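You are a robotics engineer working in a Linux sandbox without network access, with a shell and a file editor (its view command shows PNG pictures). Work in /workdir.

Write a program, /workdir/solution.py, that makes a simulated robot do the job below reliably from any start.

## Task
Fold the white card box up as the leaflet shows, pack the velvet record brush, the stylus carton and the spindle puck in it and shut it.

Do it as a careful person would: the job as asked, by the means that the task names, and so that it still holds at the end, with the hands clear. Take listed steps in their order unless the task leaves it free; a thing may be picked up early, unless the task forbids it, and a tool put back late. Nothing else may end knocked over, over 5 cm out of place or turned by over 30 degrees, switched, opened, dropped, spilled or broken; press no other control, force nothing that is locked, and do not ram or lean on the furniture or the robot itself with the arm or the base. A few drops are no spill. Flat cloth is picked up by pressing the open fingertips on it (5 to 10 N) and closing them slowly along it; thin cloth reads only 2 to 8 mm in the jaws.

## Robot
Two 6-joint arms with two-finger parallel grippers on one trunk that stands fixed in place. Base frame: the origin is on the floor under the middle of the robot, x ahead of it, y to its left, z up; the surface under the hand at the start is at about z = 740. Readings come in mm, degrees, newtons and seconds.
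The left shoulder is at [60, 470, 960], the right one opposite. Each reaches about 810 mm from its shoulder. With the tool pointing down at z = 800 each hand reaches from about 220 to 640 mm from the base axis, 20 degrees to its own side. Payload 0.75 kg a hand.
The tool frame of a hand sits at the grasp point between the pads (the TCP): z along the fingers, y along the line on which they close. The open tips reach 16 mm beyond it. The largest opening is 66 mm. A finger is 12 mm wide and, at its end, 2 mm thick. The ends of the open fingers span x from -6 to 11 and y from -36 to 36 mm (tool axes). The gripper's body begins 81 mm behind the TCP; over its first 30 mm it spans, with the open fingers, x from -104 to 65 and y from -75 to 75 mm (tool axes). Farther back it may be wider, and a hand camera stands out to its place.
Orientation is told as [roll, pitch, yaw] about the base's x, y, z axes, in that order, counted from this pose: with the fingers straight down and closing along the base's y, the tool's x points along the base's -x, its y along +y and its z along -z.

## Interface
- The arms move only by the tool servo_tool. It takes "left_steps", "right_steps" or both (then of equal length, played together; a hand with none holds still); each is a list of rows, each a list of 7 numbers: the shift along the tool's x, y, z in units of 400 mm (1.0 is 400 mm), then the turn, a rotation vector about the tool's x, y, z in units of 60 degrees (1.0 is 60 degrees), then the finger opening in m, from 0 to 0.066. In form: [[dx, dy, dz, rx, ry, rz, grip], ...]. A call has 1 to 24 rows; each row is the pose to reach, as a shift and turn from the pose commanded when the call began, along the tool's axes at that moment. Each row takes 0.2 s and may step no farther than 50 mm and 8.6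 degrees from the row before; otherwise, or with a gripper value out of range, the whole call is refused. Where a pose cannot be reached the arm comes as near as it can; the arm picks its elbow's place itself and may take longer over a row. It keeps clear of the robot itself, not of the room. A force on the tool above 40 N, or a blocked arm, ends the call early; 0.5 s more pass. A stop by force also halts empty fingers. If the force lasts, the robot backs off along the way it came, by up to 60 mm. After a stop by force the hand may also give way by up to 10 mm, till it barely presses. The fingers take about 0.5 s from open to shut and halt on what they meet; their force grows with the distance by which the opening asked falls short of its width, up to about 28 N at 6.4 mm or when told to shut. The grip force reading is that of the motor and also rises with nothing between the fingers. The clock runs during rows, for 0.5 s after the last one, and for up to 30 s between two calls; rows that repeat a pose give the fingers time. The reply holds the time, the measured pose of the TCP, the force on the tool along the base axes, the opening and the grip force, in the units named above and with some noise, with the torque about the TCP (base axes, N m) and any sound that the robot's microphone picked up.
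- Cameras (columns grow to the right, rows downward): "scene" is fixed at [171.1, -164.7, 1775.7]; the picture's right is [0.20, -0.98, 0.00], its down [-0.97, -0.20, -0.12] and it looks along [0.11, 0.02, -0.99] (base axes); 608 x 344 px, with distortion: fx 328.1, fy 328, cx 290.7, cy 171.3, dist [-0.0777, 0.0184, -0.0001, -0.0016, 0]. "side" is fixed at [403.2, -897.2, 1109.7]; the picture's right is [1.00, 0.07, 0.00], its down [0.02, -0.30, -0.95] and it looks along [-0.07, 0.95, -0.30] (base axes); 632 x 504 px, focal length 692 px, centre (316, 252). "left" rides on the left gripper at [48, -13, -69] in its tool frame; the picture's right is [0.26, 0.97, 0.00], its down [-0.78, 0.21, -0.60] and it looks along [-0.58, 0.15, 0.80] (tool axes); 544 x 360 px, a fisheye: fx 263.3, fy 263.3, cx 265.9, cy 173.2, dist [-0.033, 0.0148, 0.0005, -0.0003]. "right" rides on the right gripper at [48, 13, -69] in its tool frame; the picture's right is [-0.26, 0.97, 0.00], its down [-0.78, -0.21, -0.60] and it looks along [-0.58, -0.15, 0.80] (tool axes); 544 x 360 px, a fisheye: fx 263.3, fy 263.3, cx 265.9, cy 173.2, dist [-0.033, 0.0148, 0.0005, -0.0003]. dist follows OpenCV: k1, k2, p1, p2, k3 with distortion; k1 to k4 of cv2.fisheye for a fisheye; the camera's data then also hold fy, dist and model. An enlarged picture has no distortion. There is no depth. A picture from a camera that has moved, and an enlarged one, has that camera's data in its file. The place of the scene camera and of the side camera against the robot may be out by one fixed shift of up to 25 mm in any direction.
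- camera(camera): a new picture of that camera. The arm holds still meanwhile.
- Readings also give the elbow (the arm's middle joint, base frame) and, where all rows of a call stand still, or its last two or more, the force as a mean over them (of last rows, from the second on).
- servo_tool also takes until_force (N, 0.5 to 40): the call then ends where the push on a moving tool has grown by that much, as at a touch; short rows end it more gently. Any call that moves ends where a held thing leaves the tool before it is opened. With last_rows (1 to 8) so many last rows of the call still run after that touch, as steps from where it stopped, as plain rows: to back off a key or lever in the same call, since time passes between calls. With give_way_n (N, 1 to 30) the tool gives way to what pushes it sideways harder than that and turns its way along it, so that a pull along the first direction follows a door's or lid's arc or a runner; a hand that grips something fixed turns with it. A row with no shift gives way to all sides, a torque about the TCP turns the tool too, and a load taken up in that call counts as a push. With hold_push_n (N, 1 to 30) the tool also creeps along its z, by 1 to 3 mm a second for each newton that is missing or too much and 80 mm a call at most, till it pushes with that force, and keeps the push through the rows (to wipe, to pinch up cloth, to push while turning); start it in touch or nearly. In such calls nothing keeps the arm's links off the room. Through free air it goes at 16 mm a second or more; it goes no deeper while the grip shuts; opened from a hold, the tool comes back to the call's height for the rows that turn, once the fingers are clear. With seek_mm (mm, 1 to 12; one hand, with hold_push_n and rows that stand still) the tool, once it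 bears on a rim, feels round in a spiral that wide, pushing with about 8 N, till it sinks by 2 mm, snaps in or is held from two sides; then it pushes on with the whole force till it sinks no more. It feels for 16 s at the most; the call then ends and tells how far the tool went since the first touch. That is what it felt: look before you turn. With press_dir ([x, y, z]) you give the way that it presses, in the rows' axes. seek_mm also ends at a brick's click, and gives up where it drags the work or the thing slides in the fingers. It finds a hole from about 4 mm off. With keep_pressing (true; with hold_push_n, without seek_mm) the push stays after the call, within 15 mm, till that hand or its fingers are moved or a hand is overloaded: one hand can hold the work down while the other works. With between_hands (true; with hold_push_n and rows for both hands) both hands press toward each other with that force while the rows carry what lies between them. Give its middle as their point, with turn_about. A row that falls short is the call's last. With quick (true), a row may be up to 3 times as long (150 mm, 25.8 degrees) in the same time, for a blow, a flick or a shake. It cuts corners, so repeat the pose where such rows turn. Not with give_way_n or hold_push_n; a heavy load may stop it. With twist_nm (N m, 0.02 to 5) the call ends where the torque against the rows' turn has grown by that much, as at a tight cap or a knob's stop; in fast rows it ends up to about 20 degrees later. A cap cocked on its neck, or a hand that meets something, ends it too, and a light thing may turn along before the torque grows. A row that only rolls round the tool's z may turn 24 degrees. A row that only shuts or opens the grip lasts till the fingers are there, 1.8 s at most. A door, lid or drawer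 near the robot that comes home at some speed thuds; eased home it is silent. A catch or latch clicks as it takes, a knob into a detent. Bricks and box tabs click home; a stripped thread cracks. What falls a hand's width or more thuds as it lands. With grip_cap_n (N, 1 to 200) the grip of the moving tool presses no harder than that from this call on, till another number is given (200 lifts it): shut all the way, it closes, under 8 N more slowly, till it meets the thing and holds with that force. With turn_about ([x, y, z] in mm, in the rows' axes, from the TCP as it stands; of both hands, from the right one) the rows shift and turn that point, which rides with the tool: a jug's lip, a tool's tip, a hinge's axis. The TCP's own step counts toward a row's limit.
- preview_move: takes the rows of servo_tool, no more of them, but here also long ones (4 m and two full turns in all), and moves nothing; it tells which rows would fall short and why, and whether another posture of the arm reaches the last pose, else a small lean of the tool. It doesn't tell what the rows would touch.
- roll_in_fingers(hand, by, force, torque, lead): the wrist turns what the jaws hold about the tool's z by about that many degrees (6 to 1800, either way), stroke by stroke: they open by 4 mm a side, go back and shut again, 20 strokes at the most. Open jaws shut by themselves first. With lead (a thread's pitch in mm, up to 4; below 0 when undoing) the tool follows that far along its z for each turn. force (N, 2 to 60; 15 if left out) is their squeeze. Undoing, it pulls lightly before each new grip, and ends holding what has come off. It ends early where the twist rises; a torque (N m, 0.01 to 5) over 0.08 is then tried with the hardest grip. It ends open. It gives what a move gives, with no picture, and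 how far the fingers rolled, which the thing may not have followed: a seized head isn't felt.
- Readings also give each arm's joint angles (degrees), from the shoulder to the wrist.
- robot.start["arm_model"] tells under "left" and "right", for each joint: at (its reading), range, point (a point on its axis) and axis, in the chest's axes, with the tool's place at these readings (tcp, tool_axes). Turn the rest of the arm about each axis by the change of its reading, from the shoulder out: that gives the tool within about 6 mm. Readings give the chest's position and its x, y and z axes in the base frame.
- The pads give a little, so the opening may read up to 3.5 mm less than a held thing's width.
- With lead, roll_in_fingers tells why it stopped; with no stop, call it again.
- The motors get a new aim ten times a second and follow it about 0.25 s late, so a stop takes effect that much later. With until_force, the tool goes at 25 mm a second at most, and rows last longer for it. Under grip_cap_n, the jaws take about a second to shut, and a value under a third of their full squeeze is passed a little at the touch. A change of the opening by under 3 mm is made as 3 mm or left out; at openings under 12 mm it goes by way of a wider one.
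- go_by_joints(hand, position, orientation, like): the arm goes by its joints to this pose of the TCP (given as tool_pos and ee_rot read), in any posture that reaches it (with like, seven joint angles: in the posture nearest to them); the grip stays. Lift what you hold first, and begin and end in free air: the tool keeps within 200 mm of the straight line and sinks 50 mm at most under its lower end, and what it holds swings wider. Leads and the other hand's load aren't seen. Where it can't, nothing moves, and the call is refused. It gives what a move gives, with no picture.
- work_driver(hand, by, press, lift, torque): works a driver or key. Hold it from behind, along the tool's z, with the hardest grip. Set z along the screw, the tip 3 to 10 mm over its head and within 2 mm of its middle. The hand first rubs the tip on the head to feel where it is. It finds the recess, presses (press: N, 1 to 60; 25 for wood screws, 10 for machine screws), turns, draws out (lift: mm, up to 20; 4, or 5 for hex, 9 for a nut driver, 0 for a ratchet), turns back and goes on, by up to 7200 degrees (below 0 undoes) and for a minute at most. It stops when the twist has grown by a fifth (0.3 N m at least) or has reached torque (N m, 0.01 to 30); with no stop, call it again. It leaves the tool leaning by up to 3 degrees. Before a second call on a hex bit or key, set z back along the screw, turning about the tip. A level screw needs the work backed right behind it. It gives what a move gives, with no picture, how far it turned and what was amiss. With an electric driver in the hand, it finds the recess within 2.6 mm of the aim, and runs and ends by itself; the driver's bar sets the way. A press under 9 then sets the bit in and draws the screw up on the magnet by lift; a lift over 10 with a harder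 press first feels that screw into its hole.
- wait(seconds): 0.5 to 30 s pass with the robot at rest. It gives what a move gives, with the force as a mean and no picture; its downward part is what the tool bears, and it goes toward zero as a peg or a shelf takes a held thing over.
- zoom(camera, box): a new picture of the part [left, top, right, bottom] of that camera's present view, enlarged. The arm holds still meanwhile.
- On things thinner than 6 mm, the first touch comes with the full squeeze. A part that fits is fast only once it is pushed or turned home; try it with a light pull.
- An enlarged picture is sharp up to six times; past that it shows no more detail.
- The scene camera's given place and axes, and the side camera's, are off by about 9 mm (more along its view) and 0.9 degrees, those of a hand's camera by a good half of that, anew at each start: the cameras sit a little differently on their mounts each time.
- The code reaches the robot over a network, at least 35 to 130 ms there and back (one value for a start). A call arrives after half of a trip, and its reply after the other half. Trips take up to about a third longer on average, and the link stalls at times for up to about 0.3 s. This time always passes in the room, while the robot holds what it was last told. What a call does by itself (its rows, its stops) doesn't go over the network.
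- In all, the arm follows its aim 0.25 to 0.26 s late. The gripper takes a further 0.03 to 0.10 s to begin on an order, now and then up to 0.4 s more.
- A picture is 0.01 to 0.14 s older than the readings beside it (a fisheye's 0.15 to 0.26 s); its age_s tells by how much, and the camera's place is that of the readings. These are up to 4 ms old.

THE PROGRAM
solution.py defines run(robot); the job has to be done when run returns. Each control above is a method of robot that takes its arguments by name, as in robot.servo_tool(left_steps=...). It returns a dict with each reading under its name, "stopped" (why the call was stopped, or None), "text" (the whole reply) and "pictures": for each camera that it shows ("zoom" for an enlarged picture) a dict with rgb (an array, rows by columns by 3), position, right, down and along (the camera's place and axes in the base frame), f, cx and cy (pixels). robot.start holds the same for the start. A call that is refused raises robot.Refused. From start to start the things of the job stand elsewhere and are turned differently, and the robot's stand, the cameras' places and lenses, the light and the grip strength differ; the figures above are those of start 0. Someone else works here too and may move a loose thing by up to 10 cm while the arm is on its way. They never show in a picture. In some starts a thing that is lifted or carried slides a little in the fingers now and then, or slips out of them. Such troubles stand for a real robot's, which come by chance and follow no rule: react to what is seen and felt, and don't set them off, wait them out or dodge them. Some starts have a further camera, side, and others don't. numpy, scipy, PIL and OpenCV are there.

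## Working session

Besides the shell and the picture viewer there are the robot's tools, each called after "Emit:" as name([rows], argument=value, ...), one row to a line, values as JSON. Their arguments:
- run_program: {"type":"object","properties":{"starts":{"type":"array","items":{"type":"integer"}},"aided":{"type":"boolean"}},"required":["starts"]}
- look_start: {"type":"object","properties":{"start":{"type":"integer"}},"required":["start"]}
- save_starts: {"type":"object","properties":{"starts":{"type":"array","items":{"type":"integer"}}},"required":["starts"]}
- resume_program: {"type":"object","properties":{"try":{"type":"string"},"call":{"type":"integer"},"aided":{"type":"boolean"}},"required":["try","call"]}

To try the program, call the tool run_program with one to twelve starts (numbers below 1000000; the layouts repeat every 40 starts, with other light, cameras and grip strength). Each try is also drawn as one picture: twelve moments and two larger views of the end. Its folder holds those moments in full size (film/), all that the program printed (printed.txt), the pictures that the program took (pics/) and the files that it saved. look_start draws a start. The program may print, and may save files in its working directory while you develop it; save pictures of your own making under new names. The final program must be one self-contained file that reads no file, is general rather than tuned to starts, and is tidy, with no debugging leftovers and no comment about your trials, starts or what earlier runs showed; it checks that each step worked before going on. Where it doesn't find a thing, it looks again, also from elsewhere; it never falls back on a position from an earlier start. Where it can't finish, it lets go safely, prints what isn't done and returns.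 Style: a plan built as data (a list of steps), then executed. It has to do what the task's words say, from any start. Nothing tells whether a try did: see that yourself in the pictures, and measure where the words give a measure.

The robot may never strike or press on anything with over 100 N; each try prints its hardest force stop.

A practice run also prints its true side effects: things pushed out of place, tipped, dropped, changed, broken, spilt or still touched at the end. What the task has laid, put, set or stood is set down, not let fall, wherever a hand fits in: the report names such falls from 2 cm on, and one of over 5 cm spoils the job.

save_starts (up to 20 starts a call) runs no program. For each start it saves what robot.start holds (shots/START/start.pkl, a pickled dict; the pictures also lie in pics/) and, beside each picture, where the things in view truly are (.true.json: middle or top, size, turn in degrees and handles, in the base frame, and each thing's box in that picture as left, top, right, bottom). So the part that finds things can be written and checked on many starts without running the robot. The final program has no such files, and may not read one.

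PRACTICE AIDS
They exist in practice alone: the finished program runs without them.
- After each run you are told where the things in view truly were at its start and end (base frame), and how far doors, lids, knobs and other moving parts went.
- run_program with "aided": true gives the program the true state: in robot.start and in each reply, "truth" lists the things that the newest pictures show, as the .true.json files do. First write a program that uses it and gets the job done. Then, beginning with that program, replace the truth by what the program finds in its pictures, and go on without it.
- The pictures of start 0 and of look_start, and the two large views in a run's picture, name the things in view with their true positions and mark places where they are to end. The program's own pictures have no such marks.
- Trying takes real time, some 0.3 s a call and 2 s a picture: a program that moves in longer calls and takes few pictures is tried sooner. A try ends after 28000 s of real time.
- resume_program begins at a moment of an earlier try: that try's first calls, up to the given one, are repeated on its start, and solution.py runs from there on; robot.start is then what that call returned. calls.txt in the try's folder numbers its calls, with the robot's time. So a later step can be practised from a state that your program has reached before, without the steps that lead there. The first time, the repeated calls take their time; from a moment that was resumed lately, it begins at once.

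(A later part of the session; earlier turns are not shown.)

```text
truly, at the start (base frame, mm): white card box middle [429.0, 188.0, 741.0], turned -3.0 degrees; velvet record brush middle [415.0, -151.0, 750.0], turned 98.0 degrees; white card box inside top [429.0, 190.0, 743.0], turned -3.0 degrees; stylus carton middle [316.0, -207.0, 749.0], turned 72.0 degrees; spindle puck middle [524.0, -184.0, 748.0], turned 10.0 degrees; white card box left front ear middle [310.0, 87.0, 741.0], turned to -0.0 degrees (shut 90.0, open 0.0); white card box front wall middle [423.0, 80.0, 741.0], turned to -0.0 degrees (shut 90.0, open 0.0); white card box wall top middle [421.0, 50.0, 741.0], turned to -0.0 degrees (shut 90.0, open 0.0); white card box inner wall middle [420.0, 21.0, 741.0], turned to -0.0 degrees (shut 90.0, open 0.0); white card box left side middle [316.0, 195.0, 741.0], turned to -0.0 degrees (shut 90.0, open 0.0); white card box right front ear middle [536.0, 75.0, 741.0], turned to -0.0 degrees (shut 90.0, open 0.0); white card box left back ear middle [322.0, 302.0, 741.0], turned to 0.0 degrees (shut 90.0, open 0.0); white card box right side middle [542.0, 182.0, 741.0], turned to -0.0 degrees (shut 90.0, open 0.0); white card box back wall middle [435.0, 296.0, 741.0], turned to -0.0 degrees (shut 90.0, open 0.0); white card box right back ear middle [548.0, 290.0, 741.0], turned to 0.0 degrees (shut 90.0, open 0.0); white card box left lid wing middle [338.0, 408.0, 741.0], turned to 0.0 degrees (shut 90.0, open 0.0)
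truly, at the end (base frame, mm): white card box middle [406.0, 3.0, 741.0], turned 0.0 degrees; velvet record brush middle [399.0, 19.0, 753.0], turned -179.0 degrees; white card box inside top [406.0, 5.0, 743.0], turned 0.0 degrees; stylus carton middle [376.0, -34.0, 752.0], turned 90.0 degrees; spindle puck middle [438.0, -29.0, 751.0], turned -79.0 degrees; patching spool middle [396.0, -740.0, 767.0], turned -90.0 degrees; white card box wall top middle [406.0, -75.0, 795.0], turned to 90.5 degrees (shut 90.0, open 0.0); white card box left back ear middle [349.0, 81.0, 767.0], turned to 89.5 degrees (shut 90.0, open 0.0); white card box back wall middle [405.0, 86.0, 768.0], turned to 87.6 degrees (shut 90.0, open 0.0); white card box left front ear middle [350.0, -75.0, 767.0], turned to 89.6 degrees (shut 90.0, open 0.0); white card box front wall middle [406.0, -78.0, 768.0], turned to 89.5 degrees (shut 90.0, open 0.0); notions tin middle [526.0, -720.0, 757.0], turned -90.0 degrees; white card box inner wall middle [406.0, -71.0, 768.0], turned to 88.8 degrees (shut 90.0, open 0.0); white card box lid flap middle [406.0, -67.0, 772.0], turned to 87.3 degrees (shut 90.0, open 0.0); white card box right back ear middle [462.0, 82.0, 768.0], turned to 89.5 degrees (shut 90.0, open 0.0); white card box right front ear middle [464.0, -75.0, 768.0], turned to 89.6 degrees (shut 90.0, open 0.0)
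truly, parts that move: white card box left front ear turns from 90 (shut) to 0 (open) degrees: -0 at the start, -78.9 to 159 on the way, 89.6 at the end; white card box front wall turns from 90 (shut) to 0 (open) degrees: -0 at the start, -0.1 to 90.5 on the way, 89.5 at the end; white card box wall top turns from 90 (shut) to 0 (open) degrees: -0 at the start, -0.1 to 97.8 on the way, 90.5 at the end; white card box inner wall turns from 90 (shut) to 0 (open) degrees: -0 at the start, -0 to 110 on the way, 88.8 at the end; white card box left side turns from 90 (shut) to 0 (open) degrees: -0 at the start, -0 to 162.2 on the way, 91.4 at the end; white card box right front ear turns from 90 (shut) to 0 (open) degrees: -0 at the start, -70.8 to 160.9 on the way, 89.6 at the end; white card box left back ear turns from 90 (shut) to 0 (open) degrees: 0 at the start, -78.9 to 168 on the way, 89.5 at the end; white card box right side turns from 90 (shut) to 0 (open) degrees: -0 at the start, -0 to 158.1 on the way, 90.1 at the end
The box is folded, packed and shut.

start 638: the program ran to its end; ended at 1686 s after 689 calls; force stops 0; side effects: none; picture: runs/119_start638/film.png
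truly, at the start (base frame, mm): white card box middle [393.0, 135.0, 741.0], turned 10.0 degrees; velvet record brush middle [587.0, -268.0, 750.0], turned 11.0 degrees; white card box inside top [393.0, 136.0, 743.0], turned 10.0 degrees; stylus carton middle [355.0, -129.0, 749.0], turned -103.0 degrees; spindle puck middle [395.0, -248.0, 748.0], turned -23.0 degrees; white card box left side middle [282.0, 114.0, 741.0], turned to -0.0 degrees (shut 90.0, open 0.0); white card box left front ear middle [301.0, 9.0, 741.0], turned to -0.0 degrees (shut 90.0, open 0.0); white card box front wall middle [412.0, 28.0, 741.0], turned to -0.0 degrees (shut 90.0, open 0.0); white card box wall top middle [418.0, -1.0, 741.0], turned to -0.0 degrees (shut 90.0, open 0.0); white card box inner wall middle [423.0, -30.0, 741.0], turned to -0.0 degrees (shut 90.0, open 0.0); white card box left back ear middle [263.0, 220.0, 741.0], turned to 0.0 degrees (shut 90.0, open 0.0); white card box back wall middle [374.0, 241.0, 741.0], turned to -0.0 degrees (shut 90.0, open 0.0); white card box right side middle [504.0, 155.0, 741.0], turned to -0.0 degrees (shut 90.0, open 0.0); white card box right front ear middle [523.0, 49.0, 741.0], turned to -0.0 degrees (shut 90.0, open 0.0); white card box right back ear middle [485.0, 261.0, 741.0], turned to 0.0 degrees (shut 90.0, open 0.0); white card box lid middle [355.0, 343.0, 741.0], turned to 0.0 degrees (shut 90.0, open 0.0)
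truly, at the end (base frame, mm): white card box middle [410.0, -1.0, 741.0], turned 0.0 degrees; velvet record brush middle [397.0, 16.0, 753.0], turned 0.0 degrees; white card box inside top [410.0, 0.0, 743.0], turned 0.0 degrees; stylus carton middle [382.0, -38.0, 752.0], turned -90.0 degrees; spindle puck middle [436.0, -39.0, 751.0], turned -114.0 degrees; patching spool middle [396.0, -740.0, 767.0], turned -90.0 degrees; white card box wall top middle [409.0, -80.0, 794.0], turned to 90.6 degrees (shut 90.0, open 0.0); white card box left front ear middle [352.0, -79.0, 768.0], turned to 89.6 degrees (shut 90.0, open 0.0); white card box front wall middle [409.0, -83.0, 768.0], turned to 89.5 degrees (shut 90.0, open 0.0); white card box left back ear middle [353.0, 78.0, 768.0], turned to 89.5 degrees (shut 90.0, open 0.0); white card box inner wall middle [409.0, -76.0, 768.0], turned to 88.6 degrees (shut 90.0, open 0.0); white card box lid flap middle [409.0, -72.0, 772.0], turned to 87.3 degrees (shut 90.0, open 0.0); white card box back wall middle [410.0, 81.0, 768.0], turned to 87.6 degrees (shut 90.0, open 0.0); notions tin middle [526.0, -720.0, 757.0], turned -90.0 degrees; white card box right front ear middle [466.0, -80.0, 768.0], turned to 89.6 degrees (shut 90.0, open 0.0); white card box right back ear middle [467.0, 77.0, 768.0], turned to 89.5 degrees (shut 90.0, open 0.0)
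truly, parts that move: white card box left side turns from 90 (shut) to 0 (open) degrees: -0 at the start, -0 to 150.8 on the way, 90.1 at the end; white card box left front ear turns from 90 (shut) to 0 (open) degrees: -0 at the start, -44.7 to 161.3 on the way, 89.6 at the end; white card box front wall turns from 90 (shut) to 0 (open) degrees: -0 at the start, -0.1 to 90.5 on the way, 89.5 at the end; white card box wall top turns from 90 (shut) to 0 (open) degrees: -0 at the start, -0.1 to 97.7 on the way, 90.6 at the end; white card box inner wall turns from 90 (shut) to 0 (open) degrees: -0 at the start, -0 to 109.3 on the way, 88.6 at the end; white card box left back ear turns from 90 (shut) to 0 (open) degrees: 0 at the start, -44.6 to 168 on the way, 89.5 at the end; white card box back wall turns from 90 (shut) to 0 (open) degrees: -0 at the start, -1.5 to 90.6 on the way, 87.6 at the end; white card box right side turns from 90 (shut) to 0 (open) degrees: -0 at the start, -0 to 160 on the way, 90 at the end
The box is folded, packed and shut.

start 639: the program ran to its end; ended at 1740 s after 710 calls; force stops 0; side effects: none; picture: runs/119_start639/film.png
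truly, at the start (base frame, mm): white card box middle [406.0, 267.0, 741.0], turned -21.0 degrees; velvet record brush middle [525.0, -131.0, 750.0], turned 180.0 degrees; white card box inside top [407.0, 268.0, 743.0], turned -21.0 degrees; stylus carton middle [455.0, 16.0, 749.0], turned -39.0 degrees; spindle puck middle [331.0, -8.0, 748.0], turned -3.0 degrees; white card box front wall middle [367.0, 166.0, 741.0], turned to -0.0 degrees (shut 90.0, open 0.0); white card box wall top middle [356.0, 138.0, 741.0], turned to -0.0 degrees (shut 90.0, open 0.0); white card box left front ear middle [262.0, 207.0, 741.0], turned to -0.0 degrees (shut 90.0, open 0.0); white card box left side middle [301.0, 308.0, 741.0], turned to -0.0 degrees (shut 90.0, open 0.0); white card box inner wall middle [346.0, 110.0, 741.0], turned to -0.0 degrees (shut 90.0, open 0.0); white card box right front ear middle [473.0, 126.0, 741.0], turned to -0.0 degrees (shut 90.0, open 0.0); white card box right side middle [512.0, 226.0, 741.0], turned to -0.0 degrees (shut 90.0, open 0.0); white card box back wall middle [445.0, 368.0, 741.0], turned to -0.0 degrees (shut 90.0, open 0.0); white card box left back ear middle [340.0, 408.0, 741.0], turned to 0.0 degrees (shut 90.0, open 0.0); white card box right back ear middle [550.0, 326.0, 741.0], turned to 0.0 degrees (shut 90.0, open 0.0); white card box lid middle [482.0, 464.0, 741.0], turned to 0.0 degrees (shut 90.0, open 0.0)
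truly, at the end (base frame, mm): white card box middle [410.0, -5.0, 741.0], turned -4.0 degrees; velvet record brush middle [405.0, 11.0, 753.0], turned 176.0 degrees; white card box inside top [411.0, -4.0, 743.0], turned -4.0 degrees; stylus carton middle [378.0, -38.0, 752.0], turned -95.0 degrees; spindle puck middle [470.0, 7.0, 751.0], turned -14.0 degrees; patching spool middle [396.0, -740.0, 767.0], turned -90.0 degrees; white card box wall top middle [404.0, -84.0, 794.0], turned to 91.7 degrees (shut 90.0, open 0.0); white card box left back ear middle [360.0, 77.0, 768.0], turned to 89.5 degrees (shut 90.0, open 0.0); white card box back wall middle [417.0, 77.0, 768.0], turned to 87.7 degrees (shut 90.0, open 0.0); white card box front wall middle [404.0, -87.0, 768.0], turned to 89.5 degrees (shut 90.0, open 0.0); white card box left front ear middle [347.0, -79.0, 768.0], turned to 89.6 degrees (shut 90.0, open 0.0); notions tin middle [526.0, -720.0, 757.0], turned -90.0 degrees; white card box inner wall middle [405.0, -80.0, 768.0], turned to 87.6 degrees (shut 90.0, open 0.0); white card box lid flap middle [405.0, -75.0, 768.0], turned to 85.7 degrees (shut 90.0, open 0.0); white card box right front ear middle [461.0, -88.0, 768.0], turned to 89.6 degrees (shut 90.0, open 0.0); white card box right back ear middle [474.0, 68.0, 768.0], turned to 89.5 degrees (shut 90.0, open 0.0)
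truly, parts that move: white card box front wall turns from 90 (shut) to 0 (open) degrees: -0 at the start, -0.1 to 90.5 on the way, 89.5 at the end; white card box wall top turns from 90 (shut) to 0 (open) degrees: -0 at the start, -0.1 to 97.5 on the way, 91.7 at the end; white card box left front ear turns from 90 (shut) to 0 (open) degrees: -0 at the start, -58.3 to 157.3 on the way, 89.6 at the end; white card box left side turns from 90 (shut) to 0 (open) degrees: -0 at the start, -0 to 154.7 on the way, 90 at the end; white card box inner wall turns from 90 (shut) to 0 (open) degrees: -0 at the start, -0 to 110.4 on the way, 87.6 at the end; white card box right front ear turns from 90 (shut) to 0 (open) degrees: -0 at the start, -68.9 to 162.6 on the way, 89.6 at the end; white card box right side turns from 90 (shut) to 0 (open) degrees: -0 at the start, -0 to 157.5 on the way, 90 at the end; white card box back wall turns from 90 (shut) to 0 (open) degrees: -0 at the start, -0.2 to 90.6 on the way, 87.7 at the end
While trying to pack the stylus carton: the fingers have missed the stylus carton
The box is folded, packed and shut.
```

```bash
cd /workdir && cp solution.py bak/solution_119.py
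sed -n 175,262p src/i_fold.py; sed -n 1,125p src/j_lid.py
```

```text
def hold_down(job, hand, where, force=16.0, flat=True):
    """Keep the box still with a fingertip at the aim that where(box) gives."""
    job.approach(hand, where(job.box), other(hand), height=120)
    job.press(hand, where(job.box), force, flat)


@dataclass
class Ear(Step):
    """Turn an ear in while the other hand holds the card down: first swept round, then squeezed against its side."""
    name: str
    rest: float                     # the least angle at which it is to rest
    bend: float
    station = MAIN_STATION

    def __post_init__(self):
        self.title, self.ranges = f"turn the {self.name} in", [{self.name: (-56, 104)}]
        self.sx, self.sy = np.sign(PANELS[self.name].crease)
        self.hand = "left" if self.sy > 0 else "right"

    def holder(self, box):
        y, heading = (-115, 80) if self.sy > 0 else (45, -80)
        return fingertip(box.frame(0, y, CARD), box.frame.axes @ Rz(heading) @ Ry(-22) @ DOWN)

    def aim(self, box, angle, finger, radius=38.0, span=WIDE, squeezing=False):
        """The inner (1) or the outer finger (-1) on the ear's outside; squeezing, the outer one backs the side wall."""
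        x, y = 87 - radius * sind(angle) + 1.5 * cosd(angle), 78.2 + radius * cosd(angle) + 1.5 * sind(angle)
        axes = box.frame.axes @ Rx(-20 * self.sy) @ Rz(90 * self.sy) @ DOWN
        return Aim(box.frame(self.sx * x, self.sy * y, 11), axes, span - x * squeezing, finger * self.sx * self.sy, 1)

    def poses(self, box):
        aims = [self.aim(box, -56, -1, 50), self.aim(box, 95, -1), self.aim(box, 20, 1, 42), self.aim(box, 125, 1),
                self.aim(box, self.bend, 1, span=88.5, squeezing=True)]
        return [(self.hand, aim) for aim in aims] + [(other(self.hand), self.holder(box))]

    def done(self, job):
        return job.box.angle[self.name] >= job.enough(self.name, self.rest)

    def do(self, job):
        hand, bend, side = self.hand, self.bend, PANELS[self.name].parent
        job.watch(hand)
        hold_down(job, other(hand), self.holder)
        job.approach(hand, self.aim(job.box, 0, -1))
        for _ in range(5):
            start = job.box.angle[self.name]
            squeezed = start > 35
            if squeezed:
                self.squeeze(job, bend)
                moved = {self.name: (start - 8, 104)}
            else:
                self.sweep(job)
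                moved = {side: (min(job.box.angle[side], 90) - 3, job.box.angle[side] + 1), self.name: (start - 8, 64)}
            job.bends[self.name] += squeezed
            job.hover(hand, job.arms[hand].aim)
            job.look(hand, ranges=[moved])
            if self.done(job):
                break
            bend = min(bend + squeezed * (self.rest + 3 - job.box.angle[self.name]) / SET_SHARE, 170)
        job.let_go(other(hand))

    def sweep(self, job):
        box, start = job.box, min(job.box.angle[self.name], 0)
        job.travel(self.hand, self.aim(box, min(start - 22, -56), -1, 50))
        job.arms.move(self.hand, *(self.aim(box, angle, -1) for angle in np.linspace(start, 95, 7)), step=8)
        job.arms.move(self.hand, *(self.aim(box, angle, -1) for angle in (70, 45, 22)), step=12)

    def squeeze(self, job, bend):
        arms, hand, box, start = job.arms, self.hand, job.box, job.box.angle[self.name]

        def between(angle, side):
            return self.aim(box, angle, 1, span=side, squeezing=True)

        job.travel(hand, self.aim(box, start - 27, 1, 42))
        arms.settle(hand)
        arms.move(hand, *(self.aim(box, angle, 1) for angle in np.linspace(start, 125, 5)), step=8)
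        arms.move(hand, *(between(125, side) for side in np.linspace(114, 90, 4)))
        arms.move(hand, *(between(angle, 88.5) for angle in np.linspace(125, bend, 6)[1:]), step=4, rest=10, grip_cap_n=14)
        arms.move(hand, *(between(angle, 90) for angle in (145, 130, 115, 100)),
                  self.aim(box, 85, 1), self.aim(box, 66, 1), step=10, grip_cap_n=200)


class FrontWall(Step):
    """Raise the front wall, roll its far end over the ears, squeeze it until the tabs click and press its top level.

    Of two creases in a row the softer one takes all the bend, so the finger always pushes close to the one that is to bend.
    """

    title = "roll the front wall over the ears"
    station = MAIN_STATION


# ---------------------------------------------------------------- the back wall and the lid

LID_RANGES = [{"back wall": (0, 93), "lid": (0, 99)}]
LID_OPEN, LID_DOWN = [{"back wall": (24, 60), "lid": (6, 57)}], [{"back wall": (78, 93), "lid": (66, 99)}]


def hook(box):
    """The right hand hooked over the front wall's top, where it keeps the box from sliding or tipping."""
    return Aim(box.frame(0, -76, WALL_TOP), box.frame.axes @ Rx(48) @ DOWN, 14, 1)


def unhook(job):
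    """The fingers open first, for the wall's top may have wedged between them."""
    axes = job.box.frame.axes
    job.arms.move("right", replace(job.arms["right"].aim, span=28, push=np.zeros(3)), rest=2)
    job.let_go("right", shifts=(axes @ [0, -10, 8], axes @ [0, -55, 20]))


def lid_point(box, wall, lid, radius, x=0.0):
    """Where a finger's end lies on the lid's outside, at some radius from its crease."""
    return box.folded({"back wall": wall, "lid": lid}).panel("lid")(radius, -x, -CARD / 2) + 1.2 * box.frame.axes[:, 1]


def behind_lid(box, wall, lid, radius, lean=48, span=0.0):
    """The left hand behind the lid: under its far end as long as that lies flatter than the finger's back."""
    face, length = 115 - lean, PANELS["lid"].length
    point = lid_point(box, wall, lid, radius)
    if wall + lid < face:
        point = lid_point(box, wall, lid, length) - (length - radius) * box.frame.axes @ [0, cosd(face), sind(face)]
    return Aim(np.maximum(point, [-np.inf, -np.inf, TABLE + 4]), box.frame.axes @ Rx(-lean) @ DOWN, span, -1)


class BackWall(Step):
    """Bend the back wall and the lid up from behind. Let go, they sink half way back and leave the box open."""

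    title = "fold the back wall and the lid up"
    station = MAIN_STATION
    ranges = LID_RANGES
    RISE = [(6, 24, 129), (13, 32, 130), (20, 42, 132), (26, 52, 135), (24, 54, 70)]    # wall, lid, finger's radius
    PUSH = [(wall, max(68 - wall, 0), -6) for wall in (8, 18, 30, 42, 55, 68, 82, 98)]

    def poses(self, box):
        aims = [behind_lid(box, 0, 0, 154).moved(45 * Y), behind_lid(box, *self.PUSH[-1])]
        return [("left", aim) for aim in aims] + [("right", hook(box))] + Shut().poses(box)

    def done(self, job):
        return job.box.angle["back wall"] > 28

    def do(self, job):
        arms = job.arms
        job.watch("left")
        hold_down(job, "right", hook, 12, flat=False)
        job.look("left")
        if job.box.angle["back wall"] + job.box.angle["lid"] < 9:
            self.lift_end(job)
            job.watch("left")
            job.look("left", ranges=[{"back wall": (0, 9), "lid": (0, 27)}])
        box = job.box
        back = box.frame.axes[:, 1]
        under = behind_lid(box, box.angle["back wall"], box.angle["lid"], 127)
        job.travel("left", under.moved(55 * back))
        rise = [stage for stage in self.RISE if sum(stage[:2]) > min(box.angle["back wall"] + box.angle["lid"], 75)]
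        push = [behind_lid(box, *stage) for stage in self.PUSH]
        arms.move("left", under, *(behind_lid(box, *stage) for stage in rise), push[0].moved(9 * back), step=12)
        arms.move("left", *push, step=6, rest=10)
        arms.move("left", *push[:2:-1], push[3].moved(110 * back + 10 * Z), step=12)
        unhook(job)
        job.watch(*HANDS)
        job.look(*HANDS, ranges=LID_OPEN)

    @staticmethod
    def lift_end(job):
        arms, box = job.arms, job.box
        back, under = box.frame.axes[:, 1], behind_lid(box, 0, 0, 154)
        job.travel("left", under.moved(45 * back))
        arms.settle("left")
        arms.move("left", under.moved(2 * back), step=6)
        arms.move("left", *(behind_lid(box, 0, lid, 154) for lid in (5, 10, 20, 30, 42)), behind_lid(box, 6, 48, 154), step=8)
        arms.move("left", *(behind_lid(box, 0, lid, 154) for lid in (42, 30, 20)),
                  behind_lid(box, 0, 20, 154).moved(25 * back), step=10)


@dataclass
class Pack(Step):
    index: int
    station = MAIN_STATION

    @property
    def title(self):
        return f"pack the {make_items()[self.index].name}"

    def poses(self, box):
        return Shut().poses(box)

    def done(self, job):
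        item = job.items[self.index]
        return item.place is not None and self.clearance(job, item.place) > 1

    def clearance(self, job, place):
        """How far the item, at a place, keeps out of the way of the wings and the flap, and off what has been packed."""
        item = job.items[self.index]
        inside = ([80, 70] - abs(job.box.frame.local(item.outline(place))[:, :2])).min()
        return min([inside] + [item.gap(packed, place) for packed in job.items[:self.index]])

    def do(self, job):
        item = job.items[self.index]
        job.watch(*HANDS)
        job.look(*HANDS)
        box = job.box
        shifts = sorted(product(range(-18, 19, 6), (0, -4, 4, 12, 24, 48, 72)), key=np.linalg.norm)
        targets = [(*box.frame(*np.add(item.berth[:2], shift), 0)[:2], box.place[2] + item.berth[2]) for shift in shifts]
        try:
            move_item(job, item, [target for target in targets if self.clearance(job, target) > 6], CARD)
        except NoGrip:
            if item.level:
                drag(job, item, targets[0])
            else:
                park(job, item, [box.place])


class Shut(Step):
    """The left hand brings the lid over, the right one bends the flap in behind the front wall."""
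```

```bash
cd /workdir && sed -n 1,125p src/c_box.py; sed -n '/^class Aim/,/^class Arm:/p' src/b_arm.py; grep -n -A8 "^TIP\|^WIDE\|^BODY" src/b_arm.py | head -30
```

```text
# ---------------------------------------------------------------- the box

CARD = 3.0
WALL_TOP = 56.3                                     # height of the rolled front wall


@dataclass
class Panel:
    """A panel of the flat blank: its parent, the middle of its crease, the way it points from there."""
    parent: str
    crease: tuple
    heading: float
    outline: list

    @cached_property
    def flat(self):
        """Frame of the crease on the flat blank: x across the panel, y along the crease, z to the inside."""
        return Frame(np.array([*self.crease, CARD / 2]), Rz(self.heading))

    @cached_property
    def corners(self):
        return self.flat.local([(x, y, CARD / 2) for x, y in self.outline])

    @cached_property
    def length(self):
        return self.corners[:, 0].max()


def mirrored(outline, sx=-1, sy=1):
    return [(sx * x, sy * y) for x, y in outline][::sx * sy]


def both_halves(outline):
    return outline + mirrored(outline)


SIDE = [(86.6, -79.1), (140, -79.1), (140, 79.1), (86.6, 79.1)]
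EAR = [(89.8, 78.2), (137.8, 78.2), (137.8, 119), (127.7, 138.6), (89.8, 138.6)]
TAB = [(32, -196.5), (62.5, -196.5), (65, -193.4), (29.5, -193.4)]
WING = [(82, 141.5), (92, 143.5), (101, 150), (109, 159), (118, 173.5), (127.3, 191), (127.3, 264.3), (82, 281.4)]
PANELS = {
    "floor": Panel(None, (0, 0), 0, both_halves([(86.6, -81.6), (86.6, 81.6)])),
    "right side": Panel("floor", (86.6, 0), 0, SIDE),
    "left side": Panel("floor", (-86.6, 0), 180, mirrored(SIDE)),
    "right back ear": Panel("right side", (113.8, 78.2), 90, EAR),
    "left back ear": Panel("left side", (-113.8, 78.2), 90, mirrored(EAR)),
    "right front ear": Panel("right side", (113.8, -78.2), -90, mirrored(EAR, 1, -1)),
    "left front ear": Panel("left side", (-113.8, -78.2), -90, mirrored(EAR, -1, -1)),
    "front wall": Panel("floor", (0, -81.6), -90, both_halves([(88, -134.8), (88, -81.6)])),
    "wall top": Panel("front wall", (0, -134.8), -90, both_halves([(84.2, -141.4), (84.2, -134.8)])),
    "inner wall": Panel("wall top", (0, -141.4), -90, both_halves([(81.2, -193.4), (84, -141.4)])),
    "right tab": Panel("inner wall", (47, -193.4), -90, TAB),
    "left tab": Panel("inner wall", (-47, -193.4), -90, mirrored(TAB)),
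    "back wall": Panel("floor", (0, 81.6), 90, both_halves([(87, 81.6), (87, 134.6)])),
    "lid": Panel("back wall", (0, 134.6), 90, both_halves([(82.3, 134.6), (82.3, 288.8)])),
    "right wing": Panel("lid", (82, 228), 0, WING),
    "left wing": Panel("lid", (-82, 228), 180, mirrored(WING)),
    "flap": Panel("lid", (0, 288.8), 90, both_halves([(77.3, 288.8), (65.8, 333.4)])),
}
CREASES = [name for name, panel in PANELS.items() if panel.parent and not name.endswith("tab")]


def carried_by(*names):
    """These panels and all that hang on them."""
    found = []
    for name, panel in PANELS.items():
        if name in names or panel.parent in found:
            found.append(name)
    return found


class Solid:
    """A panel as a convex slab with white faces and dark cut edges, and points along its rims."""

    def __init__(self, name):
        panel = PANELS[name]
        creases = [other.flat for other in PANELS.values() if other.parent == name] + [panel.flat] * bool(panel.parent)
        normals, limits, white, rims = [Z, -Z], [CARD / 2] * 2, [True] * 2, []
        for a, b in zip(panel.corners, np.roll(panel.corners, -1, 0)):
            along, length = unit(b - a), np.linalg.norm(b - a)
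            folded = any(abs(crease.local(panel.flat((a + b) / 2))[0]) < 1.2 for crease in creases)
            normals.append(np.cross(along, Z))
            limits.append(normals[-1] @ a)
            white.append(folded)
            for s in np.linspace(3, length - 3, int(length / 6) * (length > 8)):
                rims += [[*(a + along * s + Z * z), *along, 0.9 if folded else 0.4] for z in (CARD / 2, -CARD / 2)]
        self.normals, self.limits, self.white, self.rims = map(np.array, (normals, limits, white, rims))
        self.shade = 0.5 * (name == "lid")

    def strike(self, origin, rays, up, shut):
        """How far each ray goes before it meets the slab, and how light the card is there, from 0 to 1.

        The inside of a box that is nearly shut is dark, and so are faces that overhang; the tall lid is then half lit.
        """
        slope = rays @ self.normals.T
        far = (self.limits - self.normals @ origin) / np.where(slope == 0, 1e-12, slope)
        entry = np.where(slope < 0, far, -np.inf)
        meets = (entry.max(1) < np.where(slope >= 0, far, np.inf).min(1)) & (entry.max(1) > 0)
        light = self.white * np.where(self.normals @ up > -0.1, 1, self.shade)
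        light[0] *= not shut
        return np.where(meets, entry.max(1), np.inf), light[entry.argmax(1)]


SOLIDS = {name: Solid(name) for name in PANELS}


class Box:
    """The box at a place (x, y, yaw) with its creases folded by the given angles."""

    def __init__(self, place=(0, 0, 0), angle=()):
        self.place = np.array(place, float)
        self.angle = {**dict.fromkeys(PANELS, 0.0), **dict(angle)}
        self.frame = on_table(*place)
        self.panels = {}

    @property
    def gape(self):
        """How far the lid stands open."""
        return 180 - self.angle["back wall"] - self.angle["lid"]

    def folded(self, angle):
        return Box(self.place, {**self.angle, **angle})

    def moved(self, place):
class Aim:
    """Where a hand is to be.

    point is where the end of one finger (finger: +1 or -1 along the tool's y) or the middle between
    them (0) is to lie, corner which of its corners (+1 or -1 along the tool's x; 0: its middle).
    span is the distance between the fingers, grip the opening asked for, push the force to exert.
    """
    point: np.ndarray
    axes: np.ndarray
    span: float = 0.0
    finger: float = 0.0
    corner: float = 0.0
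    grip: float = None
    push: tuple = (0.0, 0.0, 0.0)

    @property
    def offset(self):
        return TIP + [self.corner * TIP_HALF_WIDTH, self.finger * self.span / 2, 0]

    @property
    def tool(self):
        return Frame(self.point - self.axes @ self.offset, self.axes)

    @property
    def wrist(self):
        return self.tool(0, 0, -WRIST)

    @property
    def opening(self):
        return self.span if self.grip is None else self.grip

    @property
    def hull(self):
        """The outermost points of the hand."""
        tips = [TIP + [0, side * (self.span / 2 + 1.3), 0] for side in (1, -1)]
        return self.tool(np.vstack([tips, HAND_BODY]))

    def gap(self, points):
        """How far the nearest of some points lies outside the hand."""
        x, y, z = self.tool.local(points).T
        y, back = abs(y), TIP[2] - z
        fingers = [-back, back - 98, self.span / 2 - y, 0.9 * (y - self.span / 2 - 1.3 - 0.45 * back),
                   x - np.minimum(8.5 + 0.31 * back, 28), np.maximum(-1.5 - 0.58 * back, -38) - x]
        rail = [98 - back, y - 75, abs(x) - 30]
        block = [98 - back, y - 45, x - 65, -125 - x]
        camera = [72 - back, y - 35, abs(x - 50) - 22]
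        return min(np.max(part, axis=0).min(initial=999) for part in (fingers, rail, block, camera))

    def moved(self, shift, **changes):
        return replace(self, point=self.point + shift, **changes)

    def seen_as(self, other):
        """The same pose, told by the point of the hand that the other aim uses."""
        same = replace(self, finger=other.finger, corner=other.corner)
        return replace(same, point=self.tool(same.offset))

    def toward(self, other, t):
        start = self.seen_as(other)

        def mix(a, b):
            return np.asarray(a) * (1 - t) + np.asarray(b) * t

        return replace(other, point=mix(start.point, other.point), span=mix(self.span, other.span),
                       axes=self.axes @ turn(turn_of(self.axes.T @ other.axes) * t),
                       grip=mix(self.opening, other.opening), push=mix(self.push, other.push))


class Arm:
11:TIP = np.array([3.5, 0, 17])                        # middle of the fingers' ends, tool frame
12:TIP_HALF_WIDTH = 5.0
13:WIDE = 66.0
14-REACH = 598.0                                       # of the wrist from the shoulder
15-MOST_LEAN = 75.5                                    # of the upper arm
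16-PLATE_FRONT, PLATE_BOTTOM, PLATE_TOP = 180.0, 783.0, 833.0      # the plate that carries the arms
17-HAND_BODY = np.array([(x, side * y, z) for side in (1, -1) for x, y, z in
18-                      [(20, 75, -81), (-20, 75, -81), (-104, 30, -81), (-125, 30, -130), (68, 30, -62)]], float)
19-
20-
21-def chain(hand, q):
```

```bash
cd /workdir
sed -n 262,325p src/i_fold.py; sed -n 125,205p src/j_lid.py; sed -n 125,156p src/c_box.py; grep -n "def " src/b_arm.py; sed -n '/    def move(/,/    def fly/p' src/b_arm.py
```

```text
    station = MAIN_STATION
    ranges = [{"front wall": (0, 90), "wall top": (0, 90)}]
    RAISED = [{"front wall": (0, 60), "wall top": (0, 27)}]
    HOME = {"front wall": 89.5, "wall top": 87, "inner wall": 92.5,
            **dict.fromkeys(("right side", "left side", "right front ear", "left front ear"), 89.5)}
    PUSH = [(10, 44), (22, 44), (35, 44), (50, 44), (65, 40), (80, 32), (95, 24)]       # wall, lean of the finger
    # the inner finger's way round the wall's upper crease and its distance from it, span, push
    ROLL = [(28, 16, 50, 12), (52, 16, 46, 12), (76, 16.5, 40, 13), (98, 17, 34, 15), (112, 17.5, 28, 17)]
    DOWN_INSIDE = [(117, 32, 33, 5), (121, 42, 42, 3), (135, 43, 34, 3)]

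    @staticmethod
    def holder(box):
        return fingertip(box.frame(0, 40, CARD), box.frame.axes @ Rx(-32) @ DOWN)

    @staticmethod
    def astride(box, y, z, span, lean=0, finger=1, **rest):
        return Aim(box.frame(0, y, z), box.frame.axes @ Rx(lean) @ DOWN, span, finger, **rest)

    def under_rim(self, box, wall, curl, push=0.0):
        """The back of the shut fingers under the rim of the wall's curled end."""
        end = box.folded({"front wall": wall, "wall top": 0, "inner wall": curl}).panel("inner wall")
        y, z = box.frame.local(end(PANELS["inner wall"].length, 0, -CARD / 2))[1:]
        return self.astride(box, y + 2, max(z - 12, 3), 0, 40, push=push * box.frame.axes[:, 1])

    def behind(self, box, wall, lean, span=0.0, finger=1):
        """A finger's end on the outside of the wall itself."""
        y, z = box.frame.local(box.folded({"front wall": wall}).panel("front wall")(45, 0, -CARD))[1:]
        return self.astride(box, y, z, span, lean, finger)

    def over_top(self, box, angle, radius, span, push):
        """The inner finger pressing the end of the upright wall round its upper crease."""
        y, z = box.frame.local(box.folded({"front wall": 90}).crease("wall top").origin)[1:]
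        return self.astride(box, y + radius * sind(angle), z + radius * cosd(angle), span,
                            push=push * box.frame.axes @ [0, max(cosd(angle + 12), 0.15), -sind(angle + 12)])

    @staticmethod
    def on_top(box):
        """The ends of the shut fingers across the top of the rolled wall."""
        return Aim(box.frame(0, -76, WALL_TOP), box.frame.axes @ Rz(90) @ DOWN)

    def poses(self, box):
        aims = [self.under_rim(box, 0, 10).moved(-25 * Y), self.behind(box, *self.PUSH[0]).moved(-9 * Y),
                self.astride(box, -41, 54, 56), self.astride(box, -62, 14, 21, -6), self.on_top(box)]
        return [("right", aim) for aim in aims] + [("left", self.holder(box))]

    @staticmethod
    def curl(box):
        return box.angle["wall top"] + box.angle["inner wall"]

    def done(self, job):
        return job.box.angle["front wall"] > 83 and self.curl(job.box) > 168

    def do(self, job):
        job.watch("right")
        hold_down(job, "left", self.holder, 22)
        job.look("right", held=True)
        if job.box.angle["front wall"] < 30 and self.curl(job.box) < 60:
            self.lift(job)
        if self.curl(job.box) < 60:
            self.roll_over(job)
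        else:
            self.push_up(job)
        self.squeeze_home(job)
        job.let_go("left")

    title = "shut the lid"
    station = MAIN_STATION
    ranges = LID_RANGES
    # gape, flap, push on the flap, push on the lid
    TUCK = [(25, 70, 2, 1), (25, 85, 3, 1), (25, 100, 3.5, 1.5), (23.5, 112, 4, 3), (18, 110, 4, 4), (13.5, 106, 4, 4.4)]
    PRISE = [(0, 48), (14, 52), (28, 62), (48, 68)]     # span and lean of the fingers

    @staticmethod
    def on_flap(box, gape, flap, push=0.0):
        point = box.folded({"back wall": 90, "lid": 90 - gape, "flap": flap}).panel("flap")(30, 0, -CARD / 2)
        axes = box.frame.axes
        return Aim(point - 1.2 * axes[:, 1], axes @ Rx(35) @ DOWN, finger=1,
                   push=push * axes @ [0, sind(flap - gape), -cosd(flap - gape)])

    @staticmethod
    def flush(box):
        """One finger on the front wall's top, the other on the lid."""
        return Aim(box.frame(0, -78, WALL_TOP), box.frame.axes @ DOWN, 20, -1)

    def poses(self, box):
        left = [behind_lid(box, wall, lid, 48, 42, 60) for wall, lid in ((41, 28), (90, 63))]
        right = [hook(box), self.on_flap(box, 25, 55), self.flush(box), Aim(box.frame(0, 0, 70), DOWN, 30)]
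        return [("left", aim) for aim in left] + [("right", aim) for aim in right]

    def done(self, job):
        return job.box.gape < 5 and job.box.angle["back wall"] > 82

    def do(self, job):
        job.watch(*HANDS)
        job.look(*HANDS)
        if job.box.gape > 14:
            self.bring_over(job)
            self.tuck(job)
            job.watch(*HANDS)
            job.look(*HANDS, ranges=LID_DOWN)
        if 2.5 < job.box.gape <= 14:
            proud = self.press_home(job)
            job.watch("right")
            job.look(*HANDS, ranges=LID_DOWN)
            if proud > 8 and not self.done(job):
                self.prise_open(job)
                self.repack(job)

    def press_home(self, job):
        """Press the lid down as far as it goes easily. Returns by how much it then stands proud of the front wall."""
        arms, aim = job.arms, self.flush(job.box)
        proud = max(job.box.crease("flap").origin[2] - aim.point[2], 1)
        job.travel("right", aim.moved((proud + 8) * Z))
        arms.settle("right")
        for height in np.arange(0, proud, 5)[::-1]:
            arms.move("right", aim.moved(height * Z, push=-(5 if height else 10) * Z), step=2, rest=2)
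            proud = arms["right"].now(aim).point[2] - aim.point[2]
            if proud > height + 3:
                break
        job.let_go("right")
        return proud

    def prise_open(self, job):
        """One finger holds the front wall down while the other, opening, carries the flap up and out."""
        axes = job.box.frame.axes
        first, *rest = (Aim(job.box.frame(0, -75, WALL_TOP), axes @ Rx(lean) @ DOWN, span, -1) for span, lean in self.PRISE)
        job.travel("right", first.moved(axes @ [0, -25, 6]))
        job.arms.move("right", first.moved(3 * Z), *(aim.moved(0, push=-4 * Z) for aim in (first, *rest)), step=4, swing=1.5)
        job.let_go("right", shifts=(axes @ [0, 0, 12], axes @ [0, -70, 20]))
        job.watch("right")
        job.look(*HANDS, ranges=LID_RANGES)
        if job.box.gape < 60:
            raise Trouble("the lid neither shuts nor opens again")

    @staticmethod
    def repack(job):
        """See where the things in the box lie now, and put back what has got into the lid's way."""
        for item in job.items:
            sight(job, item, fingertip(item.top, job.box.frame.axes @ Rx(15) @ Rz(90) @ DOWN))
        for step in map(Pack, range(len(job.items))):
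            carry_out(job, step)

    @staticmethod
    def bring_over(job):
        arms = job.arms
    def moved(self, place):
        return Box(place, self.angle)

    def crease(self, name):
        """Frame of a panel's crease, with x where the panel would lie if it were not folded."""
        panel = PANELS[name]
        if not panel.parent:
            return self.frame.child(panel.flat.origin, panel.flat.axes)
        parent = PANELS[panel.parent].flat
        return self.panel(panel.parent).child(parent.local(panel.flat.origin), parent.axes.T @ panel.flat.axes)

    def panel(self, name):
        if name not in self.panels:
            self.panels[name] = self.crease(name).child(np.zeros(3), Ry(-self.angle[name]))
        return self.panels[name]

    def corners(self):
        return np.vstack([self.panel(name)(panel.corners) for name, panel in PANELS.items()])

    def rims(self):
        return np.vstack([self.panel(name)(solid.rims[::2, :3]) for name, solid in SOLIDS.items()])

    def strike(self, origin, rays):
        """How far each ray goes before it meets the box, and how light the card is there."""
        nearest, light = np.full(len(rays), np.inf), np.zeros(len(rays))
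        for name, solid in SOLIDS.items():
            panel = self.panel(name)
            far, there = solid.strike(panel.local(origin), rays @ panel.axes, panel.axes[2], self.gape < 38)
            light = np.where(far < nearest, there, light)
            nearest = np.minimum(far, nearest)
        return nearest, light

21:def chain(hand, q):
37:def forward(hand, q):
41:def arm_lean(w):
48:def reach_to_spare(hand, wrist):
53:def inverse(hand, position, R, flipped=False):
68:def joint_torques(hand, q, point, force):
74:def own_weight(hand, q):
88:    def __init__(self):
96:    def causes(way, weight, load):
99:    def __call__(self, way, weight, load):
102:    def learn(self, joints, way, weight, trail):
127:    def offset(self):
131:    def tool(self):
135:    def wrist(self):
139:    def opening(self):
143:    def hull(self):
148:    def gap(self, points):
159:    def moved(self, shift, **changes):
162:    def seen_as(self, other):
167:    def toward(self, other, t):
170:        def mix(a, b):
181:    def __init__(self, hand, reply):
193:    def read(self, reply):
203:    def halted(self):
208:    def rebase(self):
215:    def tool(self):
218:    def now(self, like=None):
223:    def bodies(self):
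229:    def solve(self, aim):
237:    def command(self, q, aim):
245:    def adopt(self):
251:    def line(self, aims, step, swing, start=None):
266:    def sweep(self, start, aim):
274:    def lifted(self, aim, height):
280:    def rows(self, path):
292:    def steps(self, rows):
305:    def __init__(self, robot):
310:    def __getitem__(self, hand):
313:    def take(self, reply):
318:    def wait(self, seconds):
321:    def anchor(self, hand):
332:    def play(self, paths, rest=1, carrying=False, **options):
363:    def move(self, hand, *aims, step=25.0, swing=6.0, **options):
366:    def move_both(self, aims, step, **options):
370:    def stay(self, hand, rows=2, **options):
374:    def fly(self, hand, path):
384:    def settle(self, hand):
    def move(self, hand, *aims, step=25.0, swing=6.0, **options):
        self.play({hand: self.arm[hand].line(aims, step, swing)}, **options)

    def move_both(self, aims, step, **options):
        """Straight moves of the hands, each through its own aims, that begin and end together."""
        self.play({hand: self.arm[hand].line(own, step, 3.0) for hand, own in aims.items()}, **options)

    def stay(self, hand, rows=2, **options):
        arm = self.arm[hand]
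        self.play({hand: [(arm.goal, arm.aim)]}, rows - 1, **options)

    def fly(self, hand, path):
```

```bash
cd /workdir && sed -n '/#### 15/,/#### 16/p' runs/115_start552/log.txt | cut -c1-170
```

```text
#### 15 fold the back wall and the lid up call 692 t=1558.9
  693 travel:1277<watch:1226 l [-17.4 310.2 245.6] e [-0.9  0.6  0.6] F [ 1 -1 -5] o65.9/0.0 
  694 travel:1277<hover:1286 r [ -0.3 -79.8 119.1] e [-0.3  0.8 -0.9] F [2 1 3] o65.5/0.1 
* 696 look:1220<approach:1293 r+l ok 297/353 at [400.3   4.7  -3.1] d[-6.7 -0.3 -0.1] WT=87(+3~0.2) IW=93(-3~0.2)
  697 travel:1277<press:1300 r [ -1.  -75.2  60.9] e [-1.   0.8 -1.4] F [-3 -3  3] o14.1/0.1 
  698 press:1302<hold_down:1976 r [ -1.  -75.1  55.2] e [-1.   0.9 -1.1] F [ 1  1 10] o15.5/3.9 
* 699 look:1220<do:2244 l ok 219/259 at [401.2   4.4  -3. ] d[-5.8 -0.6 -0. ] WT=87(+3~0.2) IW=93(-3~0.2)
  701 travel:1277<lift_end:2266 l [ -2.4 335.7   2.9] e [-2.4  0.8 -1.1] F [-6 -1  5] o0.0/21.2 
  702 settle:488<lift_end:2267 l [  0.5 334.4   3.7] e [ 0.5 -0.5 -0.3] F [ 0  0 -6] o0.0/21.1 
  703 lift_end:2268<do:2246 l [  2.3 292.3   5.6] e [2.3 0.4 1.6] F [ 6  2 -6] o0.0/21.3 FL=64.2
  704 lift_end:2269<do:2246 l [  2.3 228.6 131.8] e [2.3 1.3 1.1] F [ 0  2 -5] o0.0/21.3 box=(407,4,742,-3,0) LID=39.9 FL=54.6
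  705 lift_end:2270<do:2246 l [ -0.2 305.5  51.4] e [-0.2 -0.6 -1.3] F [-8 -1  4] o0.0/21.2 LID=14.2
  707 travel:1277<watch:1226 l [-15.6 309.7 246.1] e [0.8 0.1 1.1] F [ 1  0 -5] o65.5/0.1 
* 708 look:1220<do:2248 l ok 188/217 at [401.5   3.9  -3.1] d[-5.5 -0.1 -0.1] WT=87(+3~0.2) IW=93(-3~0.2) BW=7(-8~2.3) LID=2(+12~2.8)
  710 travel:1277<do:2252 l [ -0.9 332.5   7.1] e [-0.9  0.4  0. ] F [-6  0  6] o0.0/21.5 LID=11.0
  712 do:2255 l [ -0.8 145.4   2.8] e [-0.8  2.  -1.2] F [-7  5  6] o0.0/21.5 BW=10.5 LID=65.1
  714 do:2256 l [ 1.7 81.3 46.2] e [ 1.7  3.6 -2. ] F [-6  7  4] o0.0/21.6 BW=90.4 LID=35.2
  715 do:2257 l [ -1.4 230.4  39.8] e [-1.4 -0.9 -1. ] F [ 7 -2 -8] o0.0/21.0 BW=43.4
  716 unhook:2206<do:2258 r [  0.3 -74.   60. ] e [2.7 0.4 4.8] F [ 6  7 -5] o28.1/0.0 
  717 let_go:1313<unhook:2207 r [  -1.4 -129.4   74.9] e [ 1.   0.  -0.2] F [ 7  6 -8] o28.1/0.1 
  718 travel:1277<watch:1226 l [-15.6 311.2 245.4] e [1.  1.6 0.4] F [ 1  0 -6] o65.5/0.1 
  719 travel:1277<watch:1226 r [  14.4 -268.2  150.1] e [-0.1  1.4  0.1] F [ 1  0 -6] o65.9/0.1 
* 721 look:1220<do:2260 l+r ok 172/182 at [402.7   1.7  -3.8] d[-5.3 -1.3  0.2] WT=87(+3~0.2) IW=93(-3~0.2) BW=42(+2~1.1) LID=37(-2~1.3)
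#### 16 pack the velvet record brush call 721 t=1640.0
```

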